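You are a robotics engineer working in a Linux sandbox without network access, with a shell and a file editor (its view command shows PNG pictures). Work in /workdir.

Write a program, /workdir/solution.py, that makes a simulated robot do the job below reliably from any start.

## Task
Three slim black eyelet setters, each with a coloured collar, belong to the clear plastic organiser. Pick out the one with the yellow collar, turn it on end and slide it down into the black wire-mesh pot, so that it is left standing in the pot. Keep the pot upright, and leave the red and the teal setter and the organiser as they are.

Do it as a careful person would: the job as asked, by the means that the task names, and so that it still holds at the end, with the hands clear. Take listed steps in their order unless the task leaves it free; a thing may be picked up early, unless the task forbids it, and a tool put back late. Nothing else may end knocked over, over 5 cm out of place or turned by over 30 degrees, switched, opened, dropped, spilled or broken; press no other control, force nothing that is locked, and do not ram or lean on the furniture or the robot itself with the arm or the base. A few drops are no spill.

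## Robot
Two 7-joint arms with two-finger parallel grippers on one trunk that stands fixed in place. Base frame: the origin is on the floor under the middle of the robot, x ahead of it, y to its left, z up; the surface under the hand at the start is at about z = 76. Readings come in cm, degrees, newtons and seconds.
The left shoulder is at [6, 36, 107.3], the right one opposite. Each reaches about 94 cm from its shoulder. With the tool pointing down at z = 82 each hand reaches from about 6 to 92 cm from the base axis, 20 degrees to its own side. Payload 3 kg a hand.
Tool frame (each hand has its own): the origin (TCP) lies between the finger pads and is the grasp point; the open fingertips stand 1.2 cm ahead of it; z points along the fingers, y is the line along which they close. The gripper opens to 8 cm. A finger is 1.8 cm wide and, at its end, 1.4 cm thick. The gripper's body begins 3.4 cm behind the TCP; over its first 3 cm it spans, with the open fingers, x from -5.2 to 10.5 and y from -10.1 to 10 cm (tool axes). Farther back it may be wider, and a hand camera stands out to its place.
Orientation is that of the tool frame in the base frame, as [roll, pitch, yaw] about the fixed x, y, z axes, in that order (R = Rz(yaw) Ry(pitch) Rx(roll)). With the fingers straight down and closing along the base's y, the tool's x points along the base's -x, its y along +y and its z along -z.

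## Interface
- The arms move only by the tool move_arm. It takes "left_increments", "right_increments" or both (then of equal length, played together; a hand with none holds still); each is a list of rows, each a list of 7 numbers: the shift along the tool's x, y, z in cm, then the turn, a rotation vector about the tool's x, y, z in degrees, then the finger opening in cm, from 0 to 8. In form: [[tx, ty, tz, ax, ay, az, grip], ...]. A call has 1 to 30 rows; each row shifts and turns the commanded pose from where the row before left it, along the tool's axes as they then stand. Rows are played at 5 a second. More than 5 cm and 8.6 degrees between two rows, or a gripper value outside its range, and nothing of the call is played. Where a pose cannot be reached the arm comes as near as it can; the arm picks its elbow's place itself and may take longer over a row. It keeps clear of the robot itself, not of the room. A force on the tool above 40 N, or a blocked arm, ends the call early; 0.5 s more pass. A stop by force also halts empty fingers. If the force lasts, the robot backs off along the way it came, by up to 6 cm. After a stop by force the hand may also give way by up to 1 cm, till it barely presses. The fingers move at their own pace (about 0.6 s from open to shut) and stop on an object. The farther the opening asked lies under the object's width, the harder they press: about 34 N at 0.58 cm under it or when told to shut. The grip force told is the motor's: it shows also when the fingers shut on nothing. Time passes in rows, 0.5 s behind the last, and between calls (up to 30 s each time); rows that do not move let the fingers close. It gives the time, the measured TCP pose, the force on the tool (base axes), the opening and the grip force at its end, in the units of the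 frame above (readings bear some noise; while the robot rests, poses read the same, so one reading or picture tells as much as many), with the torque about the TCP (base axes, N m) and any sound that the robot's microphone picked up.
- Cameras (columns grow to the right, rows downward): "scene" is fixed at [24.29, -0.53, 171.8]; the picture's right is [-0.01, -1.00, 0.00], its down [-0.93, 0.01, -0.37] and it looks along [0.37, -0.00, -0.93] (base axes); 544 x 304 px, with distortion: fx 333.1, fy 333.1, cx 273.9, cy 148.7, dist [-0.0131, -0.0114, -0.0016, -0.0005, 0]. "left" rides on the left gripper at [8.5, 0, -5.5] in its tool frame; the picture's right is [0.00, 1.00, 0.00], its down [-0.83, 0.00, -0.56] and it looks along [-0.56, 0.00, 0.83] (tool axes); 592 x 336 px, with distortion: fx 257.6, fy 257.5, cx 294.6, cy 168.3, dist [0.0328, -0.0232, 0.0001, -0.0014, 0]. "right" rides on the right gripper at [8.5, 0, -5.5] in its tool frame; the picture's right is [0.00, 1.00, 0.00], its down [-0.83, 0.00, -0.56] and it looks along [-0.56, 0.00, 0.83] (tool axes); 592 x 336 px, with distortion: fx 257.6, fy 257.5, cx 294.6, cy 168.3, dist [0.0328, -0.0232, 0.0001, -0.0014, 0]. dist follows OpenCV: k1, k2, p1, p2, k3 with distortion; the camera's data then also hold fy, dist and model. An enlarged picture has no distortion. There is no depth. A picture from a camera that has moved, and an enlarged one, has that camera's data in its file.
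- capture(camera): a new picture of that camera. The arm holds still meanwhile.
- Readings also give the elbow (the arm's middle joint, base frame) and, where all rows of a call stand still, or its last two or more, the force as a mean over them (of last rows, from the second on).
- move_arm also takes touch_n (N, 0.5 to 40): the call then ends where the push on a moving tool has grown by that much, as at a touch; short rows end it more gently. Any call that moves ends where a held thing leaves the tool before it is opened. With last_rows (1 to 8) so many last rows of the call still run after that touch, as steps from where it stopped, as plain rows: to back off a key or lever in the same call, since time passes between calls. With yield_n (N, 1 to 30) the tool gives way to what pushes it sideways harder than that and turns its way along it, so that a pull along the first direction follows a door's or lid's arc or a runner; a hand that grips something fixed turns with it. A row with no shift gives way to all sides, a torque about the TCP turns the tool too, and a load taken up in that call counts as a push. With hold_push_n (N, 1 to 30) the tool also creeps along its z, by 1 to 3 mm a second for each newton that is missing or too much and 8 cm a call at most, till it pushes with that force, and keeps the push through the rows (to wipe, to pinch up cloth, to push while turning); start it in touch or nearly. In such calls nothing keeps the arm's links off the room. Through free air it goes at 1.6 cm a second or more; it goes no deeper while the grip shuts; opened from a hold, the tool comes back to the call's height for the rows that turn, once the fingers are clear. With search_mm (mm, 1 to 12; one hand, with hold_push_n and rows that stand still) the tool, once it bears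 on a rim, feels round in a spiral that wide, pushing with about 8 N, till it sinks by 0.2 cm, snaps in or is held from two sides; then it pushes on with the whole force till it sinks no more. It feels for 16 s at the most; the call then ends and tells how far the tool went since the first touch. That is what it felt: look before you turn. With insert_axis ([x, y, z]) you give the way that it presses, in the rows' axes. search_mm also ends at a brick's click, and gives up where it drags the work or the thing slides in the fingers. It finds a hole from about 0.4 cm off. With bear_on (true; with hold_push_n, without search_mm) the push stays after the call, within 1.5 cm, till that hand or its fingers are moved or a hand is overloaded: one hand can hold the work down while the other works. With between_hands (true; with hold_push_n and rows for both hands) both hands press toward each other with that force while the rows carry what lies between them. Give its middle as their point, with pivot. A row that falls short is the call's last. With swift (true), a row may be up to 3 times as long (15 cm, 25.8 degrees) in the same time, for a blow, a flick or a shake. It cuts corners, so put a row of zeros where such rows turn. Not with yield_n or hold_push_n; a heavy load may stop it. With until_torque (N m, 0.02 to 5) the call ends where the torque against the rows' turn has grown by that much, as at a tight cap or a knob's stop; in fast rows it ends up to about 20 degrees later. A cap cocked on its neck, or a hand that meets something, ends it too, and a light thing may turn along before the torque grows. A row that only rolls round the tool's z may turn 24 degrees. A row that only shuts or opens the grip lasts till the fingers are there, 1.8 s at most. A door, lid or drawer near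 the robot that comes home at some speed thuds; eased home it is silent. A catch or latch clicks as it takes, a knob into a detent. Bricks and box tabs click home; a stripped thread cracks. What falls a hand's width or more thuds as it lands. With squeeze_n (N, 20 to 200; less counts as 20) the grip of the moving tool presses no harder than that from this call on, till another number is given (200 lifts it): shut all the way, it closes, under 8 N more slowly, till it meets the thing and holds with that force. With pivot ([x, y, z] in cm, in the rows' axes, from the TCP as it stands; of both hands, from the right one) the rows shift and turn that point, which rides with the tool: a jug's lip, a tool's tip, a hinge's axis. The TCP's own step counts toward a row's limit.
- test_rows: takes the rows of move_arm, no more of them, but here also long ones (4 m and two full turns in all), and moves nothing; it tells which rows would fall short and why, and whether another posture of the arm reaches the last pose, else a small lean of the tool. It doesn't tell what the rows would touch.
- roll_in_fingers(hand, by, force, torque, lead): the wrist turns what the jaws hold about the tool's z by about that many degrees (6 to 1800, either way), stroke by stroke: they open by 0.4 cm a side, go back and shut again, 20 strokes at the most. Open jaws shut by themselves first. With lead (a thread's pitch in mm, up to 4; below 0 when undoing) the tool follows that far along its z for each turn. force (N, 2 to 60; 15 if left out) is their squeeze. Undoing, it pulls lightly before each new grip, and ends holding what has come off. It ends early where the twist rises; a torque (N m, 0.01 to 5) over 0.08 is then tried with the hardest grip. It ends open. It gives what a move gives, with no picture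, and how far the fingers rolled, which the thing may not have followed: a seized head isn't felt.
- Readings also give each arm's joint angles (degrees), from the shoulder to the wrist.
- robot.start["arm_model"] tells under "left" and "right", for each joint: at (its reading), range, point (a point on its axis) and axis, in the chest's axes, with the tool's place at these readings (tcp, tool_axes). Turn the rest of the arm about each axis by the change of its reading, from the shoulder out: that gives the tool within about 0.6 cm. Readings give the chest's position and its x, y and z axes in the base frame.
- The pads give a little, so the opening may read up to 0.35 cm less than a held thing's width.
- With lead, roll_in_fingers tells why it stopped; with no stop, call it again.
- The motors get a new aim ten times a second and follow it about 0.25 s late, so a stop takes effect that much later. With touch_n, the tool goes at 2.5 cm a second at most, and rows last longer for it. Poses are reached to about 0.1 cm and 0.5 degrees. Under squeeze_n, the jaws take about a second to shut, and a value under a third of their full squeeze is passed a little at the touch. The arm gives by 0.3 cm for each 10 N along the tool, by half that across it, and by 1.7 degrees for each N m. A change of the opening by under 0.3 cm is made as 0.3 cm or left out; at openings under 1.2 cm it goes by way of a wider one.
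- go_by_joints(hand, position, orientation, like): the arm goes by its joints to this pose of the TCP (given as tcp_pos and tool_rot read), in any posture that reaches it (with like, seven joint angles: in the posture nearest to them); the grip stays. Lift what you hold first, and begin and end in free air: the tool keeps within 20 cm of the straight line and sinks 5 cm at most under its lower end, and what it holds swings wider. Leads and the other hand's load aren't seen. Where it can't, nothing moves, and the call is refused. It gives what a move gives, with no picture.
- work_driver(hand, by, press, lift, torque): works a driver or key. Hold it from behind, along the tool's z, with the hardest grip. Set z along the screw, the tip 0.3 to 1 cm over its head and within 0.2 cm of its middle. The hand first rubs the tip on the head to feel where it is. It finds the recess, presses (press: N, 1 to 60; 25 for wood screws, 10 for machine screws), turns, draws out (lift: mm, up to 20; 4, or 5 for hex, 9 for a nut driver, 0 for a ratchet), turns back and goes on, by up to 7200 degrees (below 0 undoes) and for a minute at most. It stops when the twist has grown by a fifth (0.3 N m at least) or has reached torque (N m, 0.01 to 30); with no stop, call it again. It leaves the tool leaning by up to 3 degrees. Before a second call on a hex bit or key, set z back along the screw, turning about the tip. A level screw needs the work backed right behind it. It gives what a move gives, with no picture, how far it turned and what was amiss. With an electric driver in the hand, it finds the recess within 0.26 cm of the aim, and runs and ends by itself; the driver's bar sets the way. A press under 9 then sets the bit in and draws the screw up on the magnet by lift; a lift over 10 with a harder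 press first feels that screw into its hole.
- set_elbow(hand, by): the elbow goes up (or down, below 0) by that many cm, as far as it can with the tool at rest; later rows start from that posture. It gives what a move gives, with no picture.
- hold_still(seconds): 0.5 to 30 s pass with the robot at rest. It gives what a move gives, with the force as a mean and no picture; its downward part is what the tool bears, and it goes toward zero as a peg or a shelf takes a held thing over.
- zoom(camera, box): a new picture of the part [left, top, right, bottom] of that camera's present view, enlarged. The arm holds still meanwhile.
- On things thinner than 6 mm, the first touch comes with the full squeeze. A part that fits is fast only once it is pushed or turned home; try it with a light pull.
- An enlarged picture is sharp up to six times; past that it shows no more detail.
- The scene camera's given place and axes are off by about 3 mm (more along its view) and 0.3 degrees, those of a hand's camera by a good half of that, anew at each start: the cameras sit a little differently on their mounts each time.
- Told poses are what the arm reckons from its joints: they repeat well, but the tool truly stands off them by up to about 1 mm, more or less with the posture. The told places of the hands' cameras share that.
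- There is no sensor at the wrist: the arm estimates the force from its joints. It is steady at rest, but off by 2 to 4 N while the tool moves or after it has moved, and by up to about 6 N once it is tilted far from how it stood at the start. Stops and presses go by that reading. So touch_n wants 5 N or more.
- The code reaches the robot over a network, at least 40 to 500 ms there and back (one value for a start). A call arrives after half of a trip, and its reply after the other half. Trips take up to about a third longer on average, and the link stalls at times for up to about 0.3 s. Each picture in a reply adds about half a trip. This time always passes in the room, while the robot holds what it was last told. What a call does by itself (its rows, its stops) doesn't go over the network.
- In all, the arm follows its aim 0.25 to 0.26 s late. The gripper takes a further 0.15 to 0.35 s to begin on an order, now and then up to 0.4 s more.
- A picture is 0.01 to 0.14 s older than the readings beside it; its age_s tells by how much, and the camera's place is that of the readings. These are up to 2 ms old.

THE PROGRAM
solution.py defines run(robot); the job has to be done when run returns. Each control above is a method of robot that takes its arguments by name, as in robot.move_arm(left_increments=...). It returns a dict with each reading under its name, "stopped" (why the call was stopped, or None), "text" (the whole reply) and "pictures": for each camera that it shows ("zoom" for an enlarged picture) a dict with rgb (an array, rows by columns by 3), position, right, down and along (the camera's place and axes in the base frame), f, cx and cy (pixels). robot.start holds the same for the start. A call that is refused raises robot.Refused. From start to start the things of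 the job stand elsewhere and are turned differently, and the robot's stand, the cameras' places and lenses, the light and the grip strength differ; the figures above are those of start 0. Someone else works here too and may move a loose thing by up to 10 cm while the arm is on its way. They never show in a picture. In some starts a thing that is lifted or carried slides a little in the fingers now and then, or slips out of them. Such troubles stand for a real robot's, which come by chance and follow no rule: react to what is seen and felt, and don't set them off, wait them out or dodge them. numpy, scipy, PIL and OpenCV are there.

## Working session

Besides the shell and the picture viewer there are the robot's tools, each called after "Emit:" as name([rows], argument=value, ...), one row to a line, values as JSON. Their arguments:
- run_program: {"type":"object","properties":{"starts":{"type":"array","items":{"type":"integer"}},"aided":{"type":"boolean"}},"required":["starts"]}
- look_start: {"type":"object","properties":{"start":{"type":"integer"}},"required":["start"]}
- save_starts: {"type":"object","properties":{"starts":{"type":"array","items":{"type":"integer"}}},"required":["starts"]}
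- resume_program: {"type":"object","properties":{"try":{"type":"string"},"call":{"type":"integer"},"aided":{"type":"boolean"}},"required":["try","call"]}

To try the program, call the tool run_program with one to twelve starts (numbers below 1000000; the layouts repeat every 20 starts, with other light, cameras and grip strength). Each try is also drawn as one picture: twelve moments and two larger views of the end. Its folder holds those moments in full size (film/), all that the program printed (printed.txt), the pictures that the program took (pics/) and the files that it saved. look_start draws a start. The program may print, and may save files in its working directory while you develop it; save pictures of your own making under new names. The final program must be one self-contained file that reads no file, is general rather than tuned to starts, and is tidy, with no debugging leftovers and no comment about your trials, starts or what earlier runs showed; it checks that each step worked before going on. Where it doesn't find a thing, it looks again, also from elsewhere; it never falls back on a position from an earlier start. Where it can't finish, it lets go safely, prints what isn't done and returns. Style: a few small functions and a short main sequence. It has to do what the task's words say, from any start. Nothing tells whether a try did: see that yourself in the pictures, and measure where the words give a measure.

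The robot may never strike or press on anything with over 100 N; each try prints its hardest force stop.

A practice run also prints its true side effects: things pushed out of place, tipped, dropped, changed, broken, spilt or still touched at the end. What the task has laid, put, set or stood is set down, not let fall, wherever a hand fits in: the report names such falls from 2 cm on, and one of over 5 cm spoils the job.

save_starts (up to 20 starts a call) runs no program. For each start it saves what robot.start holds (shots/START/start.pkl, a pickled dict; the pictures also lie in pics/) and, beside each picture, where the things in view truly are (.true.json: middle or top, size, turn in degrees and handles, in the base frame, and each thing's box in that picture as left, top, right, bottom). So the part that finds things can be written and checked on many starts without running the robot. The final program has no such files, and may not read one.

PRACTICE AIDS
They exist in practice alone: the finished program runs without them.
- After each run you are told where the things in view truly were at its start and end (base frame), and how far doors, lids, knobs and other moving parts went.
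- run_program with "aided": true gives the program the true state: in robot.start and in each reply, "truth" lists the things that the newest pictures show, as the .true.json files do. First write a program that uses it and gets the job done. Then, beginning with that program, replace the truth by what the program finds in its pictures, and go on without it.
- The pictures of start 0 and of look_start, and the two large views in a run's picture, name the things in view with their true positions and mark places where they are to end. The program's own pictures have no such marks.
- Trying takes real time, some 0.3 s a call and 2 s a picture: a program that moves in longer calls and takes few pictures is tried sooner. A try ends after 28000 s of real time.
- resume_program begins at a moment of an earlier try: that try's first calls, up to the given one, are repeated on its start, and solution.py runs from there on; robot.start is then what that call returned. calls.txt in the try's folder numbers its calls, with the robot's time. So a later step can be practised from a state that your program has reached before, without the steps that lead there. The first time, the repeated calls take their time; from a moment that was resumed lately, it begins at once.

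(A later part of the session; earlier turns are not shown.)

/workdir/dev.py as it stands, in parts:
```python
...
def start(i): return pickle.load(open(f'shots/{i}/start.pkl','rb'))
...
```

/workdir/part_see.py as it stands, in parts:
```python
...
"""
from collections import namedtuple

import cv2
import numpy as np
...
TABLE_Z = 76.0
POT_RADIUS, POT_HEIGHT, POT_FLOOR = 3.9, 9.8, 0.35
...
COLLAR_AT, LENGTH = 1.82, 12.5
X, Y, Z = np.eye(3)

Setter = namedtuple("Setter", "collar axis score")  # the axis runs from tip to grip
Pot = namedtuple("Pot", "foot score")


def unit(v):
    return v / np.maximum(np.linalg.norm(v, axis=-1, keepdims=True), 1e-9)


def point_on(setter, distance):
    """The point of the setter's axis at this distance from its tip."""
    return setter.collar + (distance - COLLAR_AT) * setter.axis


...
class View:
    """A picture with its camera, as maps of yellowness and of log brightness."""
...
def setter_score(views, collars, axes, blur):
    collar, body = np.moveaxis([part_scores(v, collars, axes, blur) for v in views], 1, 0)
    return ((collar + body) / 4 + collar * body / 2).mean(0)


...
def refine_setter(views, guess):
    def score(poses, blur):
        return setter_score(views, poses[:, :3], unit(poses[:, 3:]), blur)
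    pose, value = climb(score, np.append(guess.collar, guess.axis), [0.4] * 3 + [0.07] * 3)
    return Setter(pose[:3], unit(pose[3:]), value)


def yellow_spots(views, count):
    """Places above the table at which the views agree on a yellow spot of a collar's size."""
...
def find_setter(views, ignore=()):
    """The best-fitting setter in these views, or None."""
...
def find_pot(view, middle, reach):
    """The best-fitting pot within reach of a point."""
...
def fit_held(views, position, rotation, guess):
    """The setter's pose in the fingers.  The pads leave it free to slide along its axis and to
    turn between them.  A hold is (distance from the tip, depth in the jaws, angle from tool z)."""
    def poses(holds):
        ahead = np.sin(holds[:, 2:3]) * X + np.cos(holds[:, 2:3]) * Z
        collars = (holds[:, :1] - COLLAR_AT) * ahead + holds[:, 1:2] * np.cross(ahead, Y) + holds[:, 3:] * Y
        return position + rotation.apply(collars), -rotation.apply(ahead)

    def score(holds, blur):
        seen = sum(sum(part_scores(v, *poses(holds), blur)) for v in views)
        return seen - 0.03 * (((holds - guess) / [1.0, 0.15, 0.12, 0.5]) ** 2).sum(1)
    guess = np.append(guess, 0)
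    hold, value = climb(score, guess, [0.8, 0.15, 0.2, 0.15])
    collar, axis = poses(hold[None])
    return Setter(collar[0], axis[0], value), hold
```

View /workdir/v/a.png

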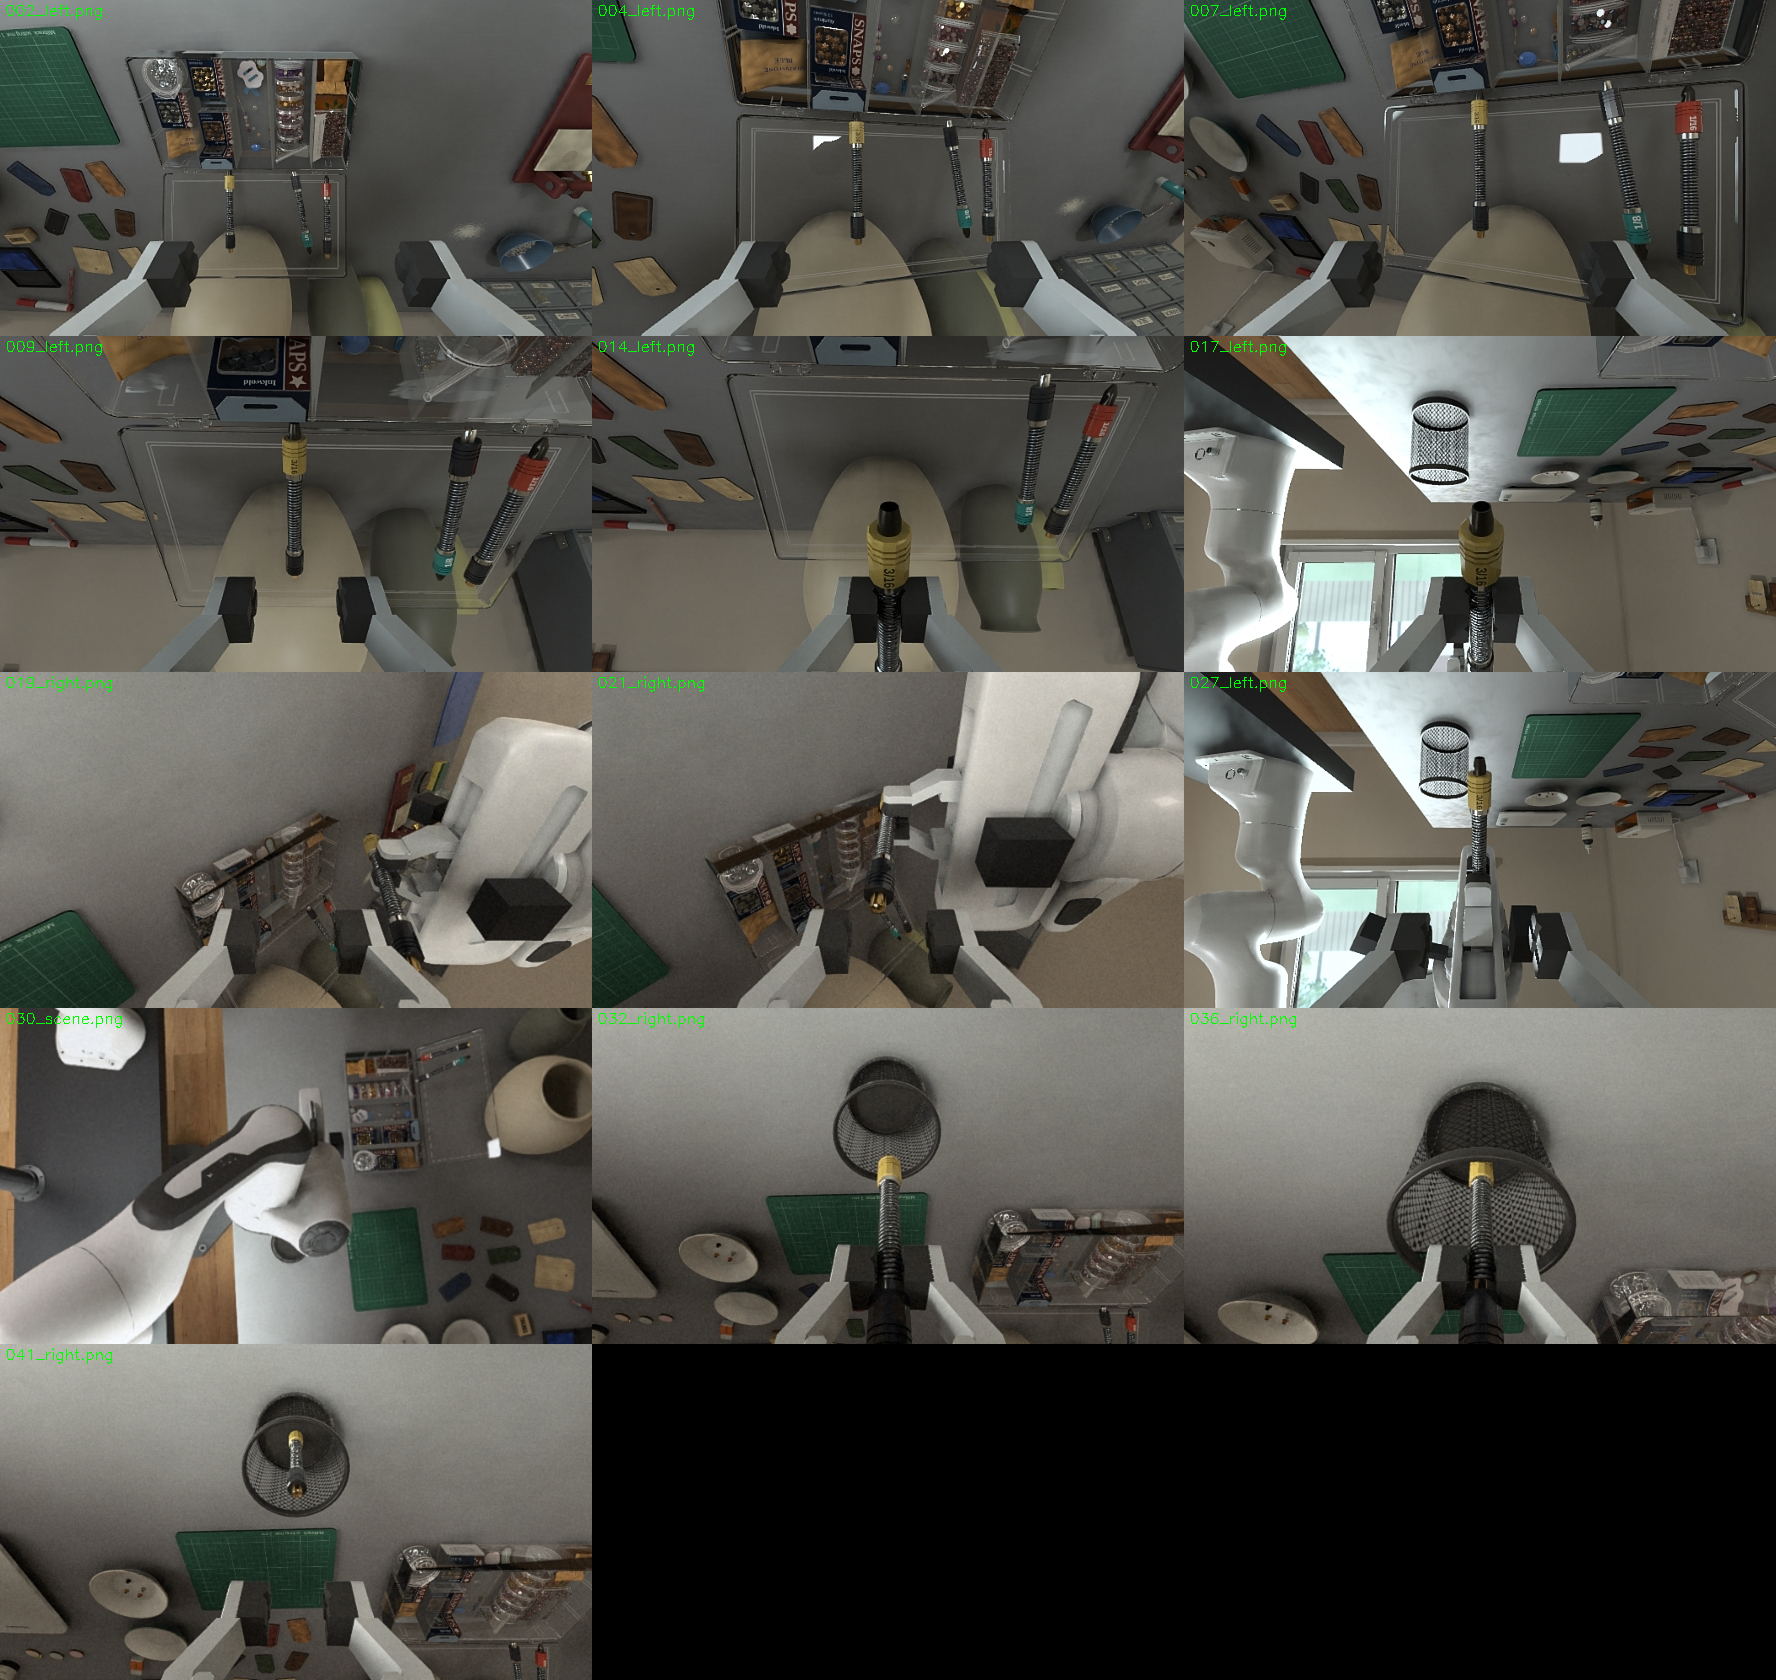

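```bash
cd /workdir && cp solution.py explore_aided.py && cat > part_move.py <<'EOF'


# ---------------------------------------------------------------- moving

class Trouble(Exception):
    """A step did not work out."""


class Hand:
    """One arm with its fingers and its camera."""

    def __init__(self, robot, name):
        self.robot, self.name, self.reading = robot, name, robot.start
        self.side = 1 if name == "left" else -1
        self.opening = 8.0
        self.hold = None  # how the setter sits in the fingers, if it does

    def pose(self):
        turn = Rotation.from_euler("xyz", self.reading[self.name + "_tool_rot"], degrees=True)
        return np.array(self.reading[self.name + "_tcp_pos"]), turn

    def rows(self, position, rotation, step):
        here, facing = self.pose()
        shift, turn = position - here, (facing.inv() * rotation).as_rotvec()
        count = int(min(30, 1 + max(np.linalg.norm(shift) / step, np.linalg.norm(turn) / 0.1)))
        rows = [[*(facing * Rotation.from_rotvec(turn * i / count)).inv().apply(shift / count),
                 *np.degrees(turn / count), self.opening] for i in range(count)]
        return {self.name + "_increments": np.array(rows).tolist()}

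    def reaches(self, position, rotation):
        return "every row is in reach" in self.robot.test_rows(**self.rows(position, rotation, 3))["text"]

    def is_gripping(self):
        return self.opening == 0 and 0.55 < self.reading[self.name + "_grip_width"] < 1.8

    def move(self, position, rotation, step=3.0, **options):
        """Go there in a straight line; False if the hand was stopped or fell short."""
        self.reading = self.robot.move_arm(**self.rows(position, rotation, step), **options)
        note(self, "move", position, rotation)  # DEV
        if self.hold is not None and not self.is_gripping():
            self.hold = None
            raise Trouble("the setter slipped out of the fingers")
        return not self.reading["stopped"] and np.linalg.norm(self.pose()[0] - position) < 1

    def travel(self, position, rotation):
        """Go there through free air, by the joints if the straight way is out of reach."""
        if not self.reaches(position, rotation):
            self.reading = self.robot.go_by_joints(
                hand=self.name, position=position.tolist(),
                orientation=rotation.as_euler("xyz", degrees=True).tolist(),
                like=self.robot.start[self.name + "_joint angles"])
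            note(self, "BYJOINTS", position, rotation)  # DEV
        if not self.move(position, rotation):
            raise Trouble(f"the {self.name} hand did not get where it was sent")

    def rise(self, height):
        position, rotation = self.pose()
        if position[2] < height - 1:
            self.move(np.append(position[:2], height), rotation, step=1.5)

    def park(self):
        self.rise(CLEAR_Z)
        self.travel(np.array([44, 36 * self.side, SURVEY_Z]), DOWN)

    def set_fingers(self, opening):
        self.opening, self.hold = opening, None
        self.reading = self.robot.move_arm(**{self.name + "_increments": [[0] * 6 + [opening]] * 2})
        note(self, "fingers")  # DEV

    def look(self):
        reply = self.robot.capture(camera=self.name)  # DEV
        note(self, "look", reply=reply)  # DEV
        return View(reply["pictures"][self.name])  # DEV
        return View(self.robot.capture(camera=self.name)["pictures"][self.name])

    def check_hold(self, views):
        """Measure anew how the setter sits in the fingers, and give its pose in the room."""
        setter, self.hold = fit_held(views, *self.pose(), self.hold)
        say("held", self.hold, setter=setter)  # DEV
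        return setter


def holding_pose(tip, ahead, across, hold):
    """The tool pose for a setter that is held so, has its tip here and points ahead,
    with the fingers closing along across."""
    distance, depth, angle, aside = hold
    across = unit(across)
    frame = Rotation.from_matrix(np.column_stack([np.cross(across, ahead), across, ahead]))
    return tip - frame.apply([-depth, aside, distance]), frame * Rotation.from_rotvec(-angle * Y)


def shifted(pose, offset):
    """A pose moved along its own axes."""
    return pose[0] + pose[1].apply(offset), pose[1]


# ---------------------------------------------------------------- the job

def survey(hands):
    """Pairs of views from above one part of the table after another."""
    for x, y in STATIONS:
        hand = next((h for h in hands if h.hold is not None), hands[0] if y > 0 else hands[1])
        hands[hand is hands[0]].park()
        hand.rise(CLEAR_Z)
        views = []
        for aside in (8, -8):
            hand.travel(np.array([x, y + aside * hand.side, SURVEY_Z]), DOWN)
            views.append(hand.look())
        yield views


def locate_pot(glances):
    for views in glances:
        pot = max((find_pot(view, view.position + 17 * X, 26) for view in views), key=lambda p: p.score)
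        say("pot?", pot=pot)  # DEV
        if pot.score > POT_SEEN:
            return pot
    raise Trouble("no upright pot was found")


def locate_setter(glances, ignore):
    for views in glances:
        setter = find_setter(views, ignore)
        say("setter?", setter=setter)  # DEV
        if setter and setter.score > SETTER_GLIMPSED:
            return setter
    raise Trouble("the yellow setter was not found")


def middle_grasp(setter):
    """The hold and tool pose for taking a lying setter by its spring, the camera on the tip's side."""
    hold = np.array([5.0, 0.7, np.pi / 2 - 0.2 * np.arcsin(setter.axis[2]), 0])
    return hold, holding_pose(point_on(setter, 0), -setter.axis, np.cross(Z, setter.axis), hold)


def inspect(hand, setter):
    """Look at the setter from both sides and from just above the grasp; None if it isn't there."""
    position, rotation = middle_grasp(setter)[1]
    hand.travel(*shifted((position, rotation), -16 * Z))
    views = []
    for roll, distance in ((0.42, 12), (-0.42, 12), (0, 8)):
        pose = shifted((position, rotation * Rotation.from_rotvec(roll * X)), -distance * Z)
        if hand.reaches(*pose):
            hand.travel(*pose)
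            views.append(hand.look())
    if len(views) < 2:
        raise Trouble("the setter is out of reach")
    fit = refine_setter(views, setter)
    say("inspect", [setter_score([v], fit.collar[None], fit.axis[None], 0.2)[0] for v in views], setter=fit)  # DEV
    if min(setter_score([v], fit.collar[None], fit.axis[None], 0.2)[0] for v in views) < SETTER_SEEN:
        return None
    return fit


def pick_up(hand, setter):
    hold, pose = middle_grasp(setter)
    hand.set_fingers(3.0)
    hand.travel(*shifted(pose, -4 * Z))
    hand.move(*pose, step=0.35, touch_n=6)
    if np.linalg.norm(hand.pose()[0] - pose[0]) > 0.6:
        hand.move(*shifted(pose, -8 * Z))
        raise Trouble("the fingers met something on the way to the setter")
    hand.set_fingers(0)
    if not hand.is_gripping():
        hand.set_fingers(3.0)
        hand.move(*shifted(pose, -8 * Z))
        raise Trouble("the fingers missed the setter")
    hand.hold = hold
    hand.rise(CLEAR_Z - 4)
    hand.check_hold([hand.look()])


def hand_over(giver, taker):
    """Pass the setter on, so that it points out of the taker's fingers."""
    ahead = unit(giver.side * Y - Z)
    tip = np.array([52, 9.5 * giver.side, 94])
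    giver.travel(*holding_pose(tip, ahead, np.cross(ahead, Z), giver.hold))
    taker.set_fingers(3.2)
    pose = holding_pose(tip, ahead, np.cross(X, ahead), END_HOLD)
    taker.travel(*shifted(pose, [4, -6.4 * giver.side, -4]))
    setter = giver.check_hold([giver.look(), taker.look()])
    pose = holding_pose(point_on(setter, 0), -setter.axis, np.cross(setter.axis, X), END_HOLD)
    taker.travel(*shifted(pose, -4.5 * Z))
    taker.move(*pose, step=0.5, touch_n=6)
    taker.set_fingers(0)
    if not taker.is_gripping():
        taker.set_fingers(3.2)
        taker.move(*shifted(pose, -6 * Z))
        raise Trouble("the second hand missed the setter")
    taker.hold = END_HOLD
    giver.set_fingers(4.0)
    giver.move(*shifted(giver.pose(), -8 * Z), step=2)
    giver.park()


def standing_pose(hand, pot, height):
    """The tool pose that has the setter's tip this high over the pot's floor, and the setter
    leaning a little, so that it settles against the far rim."""
    tip = pot.foot + 0.5 * X + (POT_FLOOR + height) * Z
    return holding_pose(tip, -unit(Z + 0.1 * X), Y, hand.hold)


def stand_in_pot(hand, pot):
    for _ in range(4):
        pose = standing_pose(hand, pot, POT_HEIGHT + 3)
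        hand.travel(*pose)
        view = hand.look()
        hand.check_hold([view])
        pot = find_pot(view, pot.foot, 13)
        say("over", pot=pot)  # DEV
        if pot.score < POT_SEEN:
            raise Trouble("the pot is no longer where it was")
        if np.linalg.norm((standing_pose(hand, pot, 0)[0] - pose[0])[:2]) < 0.5:
            break
    else:
        raise Trouble("the setter could not be brought over the pot")
    free = hand.move(*standing_pose(hand, pot, 2), step=0.5, touch_n=6)
    around = find_pot(hand.look(), pot.foot, 13)
    say("around", pot=around)  # DEV
    if not free or np.linalg.norm(around.foot - pot.foot) > 1.2:
        hand.rise(CLEAR_Z)
        raise Trouble("the setter did not go into the pot")
    if hand.move(*standing_pose(hand, pot, -2), step=0.2, touch_n=5):
        hand.rise(CLEAR_Z)
        raise Trouble("the pot's floor was not felt")
    hand.set_fingers(2.6)
    hand.rise(CLEAR_Z)
    return pot


def stands_in(hand, pot):
    """Whether the pot is seen upright, with the yellow collar down on its floor."""
    views = []
    for aside in (-4, 4):
        hand.travel(pot.foot + [3, aside, CLEAR_Z - TABLE_Z], DOWN)
        views.append(hand.look())
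    pot = find_pot(views[-1], pot.foot, 13)
    spots = [spot - pot.foot for spot in yellow_spots(views, 4)]
    say("verify", spots, pot=pot)  # DEV
    return pot.score > POT_SEEN and any(np.hypot(x, y) < POT_RADIUS and z < 5 for x, y, z in spots)


def run(robot):
    hands = Hand(robot, "left"), Hand(robot, "right")
    first = [View(robot.start["pictures"][name]) for name in ("left", "right", "scene")]
    note(hands[0], "look", reply=robot.start)  # DEV
    pot = locate_pot(chain([first[:2]], survey(hands)))
    setter = locate_setter(chain([first], survey(hands)), ())
    giver, taker = hands
    taker.park()
    setter = inspect(giver, setter)
    pick_up(giver, setter)
    hand_over(giver, taker)
    pot = stand_in_pot(taker, pot)
    print(stands_in(taker, pot))
    taker.park()
EOF
cat > part_dev.py <<'EOF'


# DEV-BEGIN
import pickle
TRUTH, LOG, OUT = {}, [], []
def _truth(r):
    T = r.get('truth', []); T = T['things'] if isinstance(T, dict) else T
    s = ''
    for t in T:
        TRUTH[t['name']] = t
        if t['name'] in ('yellow eyelet setter', 'tool pot'): s += f" {t['name'][:4]}{t['centre']} {t['yaw']}/{t['tilt']}"
        if t['name'] == 'organiser lid': s += f" lid {t['now']}"
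    return s
def note(hand, tag, position=None, rotation=None, reply=None):
    r = reply or hand.reading; p, R = hand.pose(); s = f"{hand.reading['time_s']:5.1f} {hand.name[0]} {tag} {np.round(p,1).tolist()}"
    if position is not None: s += f" err {np.linalg.norm(p-position):.2f} {np.degrees((R.inv()*rotation).magnitude()):.1f}"
    s += f" w {hand.reading[hand.name+'_grip_width']}" + _truth(r)
    if tag != 'look' and r.get('stopped'): s += ' STOP ' + r['stopped'][:150]
    if tag != 'look' and 'sound' in r.get('text', ''): s += ' SOUND ' + r['text'][r['text'].index('sound'):][:80].replace('\n', ' ')
    if tag == 'look': LOG.append(dict(cam=hand.name, T=dict(TRUTH), pics=r['pictures'], pose=(p, R), hold=hand.hold))
    OUT.append(s)
def say(tag, *values, setter=None, pot=None):
    s = f"      {tag} " + ' '.join(str(np.round(v, 2).tolist()) if not isinstance(v, str) else v for v in values)
    if setter:
        s += f" mid {np.round(point_on(setter,4.65),1).tolist()} ax {np.round(setter.axis,2).tolist()} score {setter.score:.2f}"
        if 'yellow eyelet setter' in TRUTH:
            e = point_on(setter, 4.65) - TRUTH['yellow eyelet setter']['centre']; a = e @ setter.axis
            s += f" ERR ax {a:.2f} lat {np.linalg.norm(e-a*setter.axis):.2f}"
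    if pot:
        s += f" pot {np.round(pot.foot[:2],1).tolist()} score {pot.score:.2f}"
        if 'tool pot' in TRUTH: s += f" ERR {np.linalg.norm(pot.foot[:2]-TRUTH['tool pot']['centre'][:2]):.2f}"
    OUT.append(s)
_run = run
def run(robot):
    try: _run(robot)
    finally:
        open('log.txt', 'w').write('\n'.join(OUT) + '\n'); pickle.dump(LOG, open('log.pkl', 'wb'))
# DEV-END
EOF
python - <<'EOF'
s=open('part_see.py').read()
s=s.replace("from collections import namedtuple\n","from collections import namedtuple\nfrom itertools import chain\n")
s=s.replace("""X, Y, Z = np.eye(3)
""","""X, Y, Z = np.eye(3)

DOWN = Rotation.from_rotvec(np.pi * Y)
CLEAR_Z, SURVEY_Z = 101.0, 106.0
STATIONS = (58, 6), (38, -6), (50, 28), (50, -28)
END_HOLD = np.array([11.4, 0, 0, 0])
POT_SEEN, SETTER_GLIMPSED, SETTER_SEEN = 0.6, 0.22, 0.35
""")
s=s.replace("    guess = np.append(guess, 0)\n","")
open('part_see.py','w').write(s)
EOF
cat > build.sh <<'EOF'
#!/bin/sh
if [ "$1" = final ]; then cat part_see.py part_move.py | grep -v '# DEV' > solution.py; else cat part_see.py part_move.py part_dev.py > solution.py; fi
python -c "import solution" && wc -l solution.py
EOF
chmod +x build.sh && ./build.sh
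```

```text
510 solution.py
```

Emit:
run_program(starts=[9,10,11], aided=true)

```text
start 9: the program crashed; ended at 62 s after 52 calls; force stops 0; side effects: setter large is still touched; setter large grip is still touched; picture: runs/005_start9/film.png
truly, at the start (base frame, cm): yellow eyelet setter middle [81.5, 6.2, 84.0], turned -90.0 degrees; tool pot middle [43.4, -13.8, 80.9], turned 162.0 degrees; gem jar lid middle [62.9, 15.3, 78.2], turned -90.0 degrees; purple gem jar middle [64.2, 15.3, 78.2], turned -90.0 degrees; torn envelope middle [64.7, 21.0, 78.2], turned -90.0 degrees; topaz gem jar middle [66.2, 15.3, 78.2], turned -90.0 degrees; amber gem jar middle [68.2, 15.3, 78.2], turned -90.0 degrees; grey button middle [64.1, 23.4, 77.3], turned -70.0 degrees; green button middle [64.9, 23.2, 77.4], turned -70.0 degrees; maroon button middle [66.0, 23.2, 77.4], turned -70.0 degrees; mauve gem jar middle [70.2, 15.3, 78.2], turned -90.0 degrees; brad box middle [64.9, 21.2, 76.7], turned -90.0 degrees; black button middle [67.1, 23.2, 77.3], turned -70.0 degrees; teal setter grip middle [80.5, 16.5, 83.3], slid to -0.0 (shut 0.0, open 4.0); rose gem jar middle [72.2, 15.3, 78.2], turned -90.0 degrees; letter charm middle [63.3, 11.6, 76.3], turned -90.0 degrees
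truly, at the end (base frame, cm): yellow eyelet setter middle [51.8, 6.5, 97.5], turned 178.0 degrees; tool pot middle [43.4, -13.8, 80.9], turned 162.0 degrees; yellow setter grip middle [51.7, 3.9, 101.1], slid to -0.0 (shut 0.0, open 4.0); eyelet pot lid middle [64.9, -1.1, 78.8], turned -90.0 degrees; gold star snap box middle [65.6, 4.5, 77.3], turned -91.0 degrees; letter charm middle [63.3, 11.6, 76.3], turned -90.0 degrees; purple gem jar middle [64.2, 15.3, 78.2], turned -90.0 degrees; eyelet pot middle [64.6, -1.1, 77.5], turned -90.0 degrees; ribbon slide middle [65.6, 9.8, 76.3], turned -90.0 degrees; topaz gem jar middle [66.2, 15.3, 78.2], turned -90.0 degrees; bead organiser middle [70.0, 10.0, 78.7], turned -90.0 degrees; amber gem jar middle [68.2, 15.3, 78.2], turned -90.0 degrees; torn envelope middle [64.7, 21.0, 78.2], turned -90.0 degrees; pewter flower snap box middle [70.4, -1.2, 77.3], turned -90.0 degrees; mauve gem jar middle [70.2, 15.3, 78.2], turned -90.0 degrees; bronze flower snap box middle [73.3, 4.5, 77.3], turned -90.0 degrees
truly, parts that move: teal setter grip slides from 0 (shut) to 40 (open) mm: -0 at the start, -0 to -0 on the way, -0 at the end; press lever turns from -48 (shut) to 1 (open) degrees: -48 at the start, -48 to -48 on the way, -48 at the end; yellow setter grip slides from 0 (shut) to 40 (open) mm: -0 at the start, -0 to -0 on the way, -0 at the end; organiser lid turns from 0 (shut) to 144 (open) degrees: 144.1 at the start, 144.1 to 144.4 on the way, 144.4 at the end; red setter grip slides from 0 (shut) to 40 (open) mm: -0 at the start, -0 to -0 on the way, -0 at the end
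Traceback (most recent call last):
  File "solution.py", line 507, in run
    try: _run(robot)
         ~~~~^^^^^^^
  File "solution.py", line 469, in run
    hand_over(giver, taker)
    ~~~~~~~~~^^^^^^^^^^^^^^
  File "solution.py", line 405, in hand_over
    raise Trouble("the second hand missed the setter")
<run_path>.Trouble: the second hand missed the setter

start 10: the program crashed; ended at 27 s after 22 calls; force stops 0; side effects: none; picture: runs/005_start10/film.png
truly, at the start (base frame, cm): yellow eyelet setter middle [86.5, 6.2, 84.0], turned -90.0 degrees; tool pot middle [57.7, -12.5, 80.9], turned 96.0 degrees; purple gem jar middle [69.2, 15.3, 78.2], turned -90.0 degrees; torn envelope middle [69.7, 21.0, 78.2], turned -90.0 degrees; topaz gem jar middle [71.2, 15.3, 78.2], turned -90.0 degrees; brad box middle [70.0, 21.2, 76.7], turned -90.0 degrees; amber gem jar middle [73.2, 15.3, 78.2], turned -90.0 degrees; maroon button middle [71.0, 23.1, 77.4], turned -70.0 degrees; ribbon slide middle [70.7, 9.8, 76.3], turned -90.0 degrees; gold star snap box middle [70.7, 4.5, 77.3], turned -91.0 degrees; eyelet pot lid middle [69.9, -1.1, 78.8], turned -90.0 degrees; mauve gem jar middle [75.2, 15.3, 78.2], turned -90.0 degrees; bead organiser middle [75.1, 10.0, 78.7], turned -90.0 degrees; eyelet pot middle [69.7, -1.1, 77.5], turned -90.0 degrees; rose gem jar middle [77.2, 15.3, 78.2], turned -90.0 degrees; seed bead bag middle [78.4, 21.2, 78.8], turned -90.0 degrees
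truly, at the end (base frame, cm): yellow eyelet setter middle [86.7, 6.5, 84.1], turned -137.0 degrees; tool pot middle [57.7, -12.5, 80.9], turned 96.0 degrees; yellow setter grip middle [90.4, 7.1, 86.6], slid to -0.0 (shut 0.0, open 4.0); organiser lid middle [90.1, 9.9, 85.4], turned to 144.2 degrees (shut 0.0, open 144.0); teal eyelet setter middle [89.3, 17.3, 85.8], turned 99.0 degrees; teal setter grip middle [85.5, 16.5, 83.3], slid to -0.0 (shut 0.0, open 4.0); black star snap box middle [81.3, 4.5, 79.0], turned -90.0 degrees; red setter grip middle [91.0, 20.9, 86.8], slid to -0.0 (shut 0.0, open 4.0); beaded wire middle [77.4, 9.9, 76.5], turned -91.0 degrees; red eyelet setter middle [87.4, 20.8, 84.2], turned -90.0 degrees; bronze flower snap box middle [78.3, 4.5, 77.3], turned -90.0 degrees; blue peg charm middle [81.3, 12.1, 76.3], turned -172.0 degrees; moonstone envelope middle [79.9, -1.1, 77.7], turned -90.0 degrees; dark bead bag middle [81.4, 15.5, 78.4], turned -90.0 degrees; navy gem jar middle [79.2, 15.2, 78.2], turned -90.0 degrees; bead organiser middle [75.1, 10.0, 78.7], turned -90.0 degrees
truly, parts that move: yellow setter grip slides from 0 (shut) to 40 (open) mm: -0 at the start, -0 to -0 on the way, -0 at the end; organiser lid turns from 0 (shut) to 144 (open) degrees: 144.1 at the start, 144.1 to 144.2 on the way, 144.2 at the end; teal setter grip slides from 0 (shut) to 40 (open) mm: -0 at the start, -0 to -0 on the way, -0 at the end; red setter grip slides from 0 (shut) to 40 (open) mm: -0 at the start, -0 to -0 on the way, -0 at the end
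Traceback (most recent call last):
  File "solution.py", line 507, in run
    try: _run(robot)
         ~~~~^^^^^^^
  File "solution.py", line 468, in run
    pick_up(giver, setter)
    ~~~~~~~^^^^^^^^^^^^^^^
  File "solution.py", line 385, in pick_up
    hand.rise(CLEAR_Z - 4)
    ~~~~~~~~~^^^^^^^^^^^^^
  File "solution.py", line 275, in rise
    self.move(np.append(position[:2], height), rotation, step=1.5)
    ~~~~~~~~~^^^^^^^^^^^^^^^^^^^^^^^^^^^^^^^^^^^^^^^^^^^^^^^^^^^^^
  File "solution.py", line 258, in move
    raise Trouble("the setter slipped out of the fingers")
<run_path>.Trouble: the setter slipped out of the fingers

start 11: the program ran to its end; ended at 84 s after 54 calls; force stops 0; side effects: none; picture: runs/005_start11/film.png
truly, at the start (base frame, cm): yellow eyelet setter middle [76.5, 1.2, 84.0], turned -90.0 degrees; tool pot middle [48.7, -14.6, 80.9], turned -18.0 degrees; torn envelope middle [59.7, 16.0, 78.2], turned -90.0 degrees; green button middle [59.9, 18.2, 77.4], turned -70.0 degrees; maroon button middle [61.0, 18.1, 77.4], turned -70.0 degrees; black button middle [62.1, 18.1, 77.3], turned -70.0 degrees; red eyelet setter middle [77.4, 15.8, 84.2], turned -90.0 degrees; red setter grip middle [81.0, 15.9, 86.8], slid to -0.0 (shut 0.0, open 4.0); gem jar lid middle [57.9, 10.3, 78.2], turned -90.0 degrees; brad box middle [59.9, 16.2, 76.7], turned -90.0 degrees; purple gem jar middle [59.2, 10.3, 78.2], turned -90.0 degrees; teal setter grip middle [75.5, 11.5, 83.3], slid to -0.0 (shut 0.0, open 4.0); topaz gem jar middle [61.2, 10.3, 78.2], turned -90.0 degrees; teal eyelet setter middle [79.3, 12.3, 85.8], turned 99.0 degrees; amber gem jar middle [63.2, 10.3, 78.2], turned -90.0 degrees; seed bead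 bag middle [68.4, 16.2, 78.8], turned -90.0 degrees
truly, at the end (base frame, cm): yellow eyelet setter middle [50.4, -14.3, 81.0], turned 179.0 degrees; tool pot middle [48.7, -14.6, 80.9], turned -18.0 degrees; yellow setter grip middle [51.5, -14.0, 85.3], slid to -0.0 (shut 0.0, open 4.0); setting mat middle [63.0, -28.5, 76.1], turned -89.0 degrees; torn envelope middle [59.7, 16.0, 78.2], turned -90.0 degrees; eyelet dish middle [65.0, -48.0, 77.2], turned -90.0 degrees; brad box middle [59.9, 16.2, 76.7], turned -90.0 degrees; purple gem jar middle [59.2, 10.3, 78.2], turned -90.0 degrees; topaz gem jar middle [61.2, 10.3, 78.2], turned -90.0 degrees; embossing press middle [67.7, 54.0, 79.2], turned -90.0 degrees; seed bead bag middle [68.4, 16.2, 78.8], turned -90.0 degrees; leaf charm packet middle [67.5, 16.1, 76.8], turned -90.0 degrees; amber gem jar middle [63.2, 10.3, 78.2], turned -90.0 degrees; eyelet pot lid middle [59.9, -6.1, 78.8], turned -90.0 degrees; mauve gem jar middle [65.2, 10.3, 78.2], turned -90.0 degrees; letter charm middle [58.3, 6.6, 76.3], turned -90.0 degrees
truly, parts that move: red setter grip slides from 0 (shut) to 40 (open) mm: -0 at the start, -0 to -0 on the way, -0 at the end; teal setter grip slides from 0 (shut) to 40 (open) mm: -0 at the start, -0 to -0 on the way, -0 at the end; yellow setter grip slides from 0 (shut) to 40 (open) mm: -0 at the start, -0 to -0 on the way, -0 at the end; organiser lid turns from 0 (shut) to 144 (open) degrees: 144.1 at the start, 144.1 to 144.2 on the way, 144.2 at the end
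True
```

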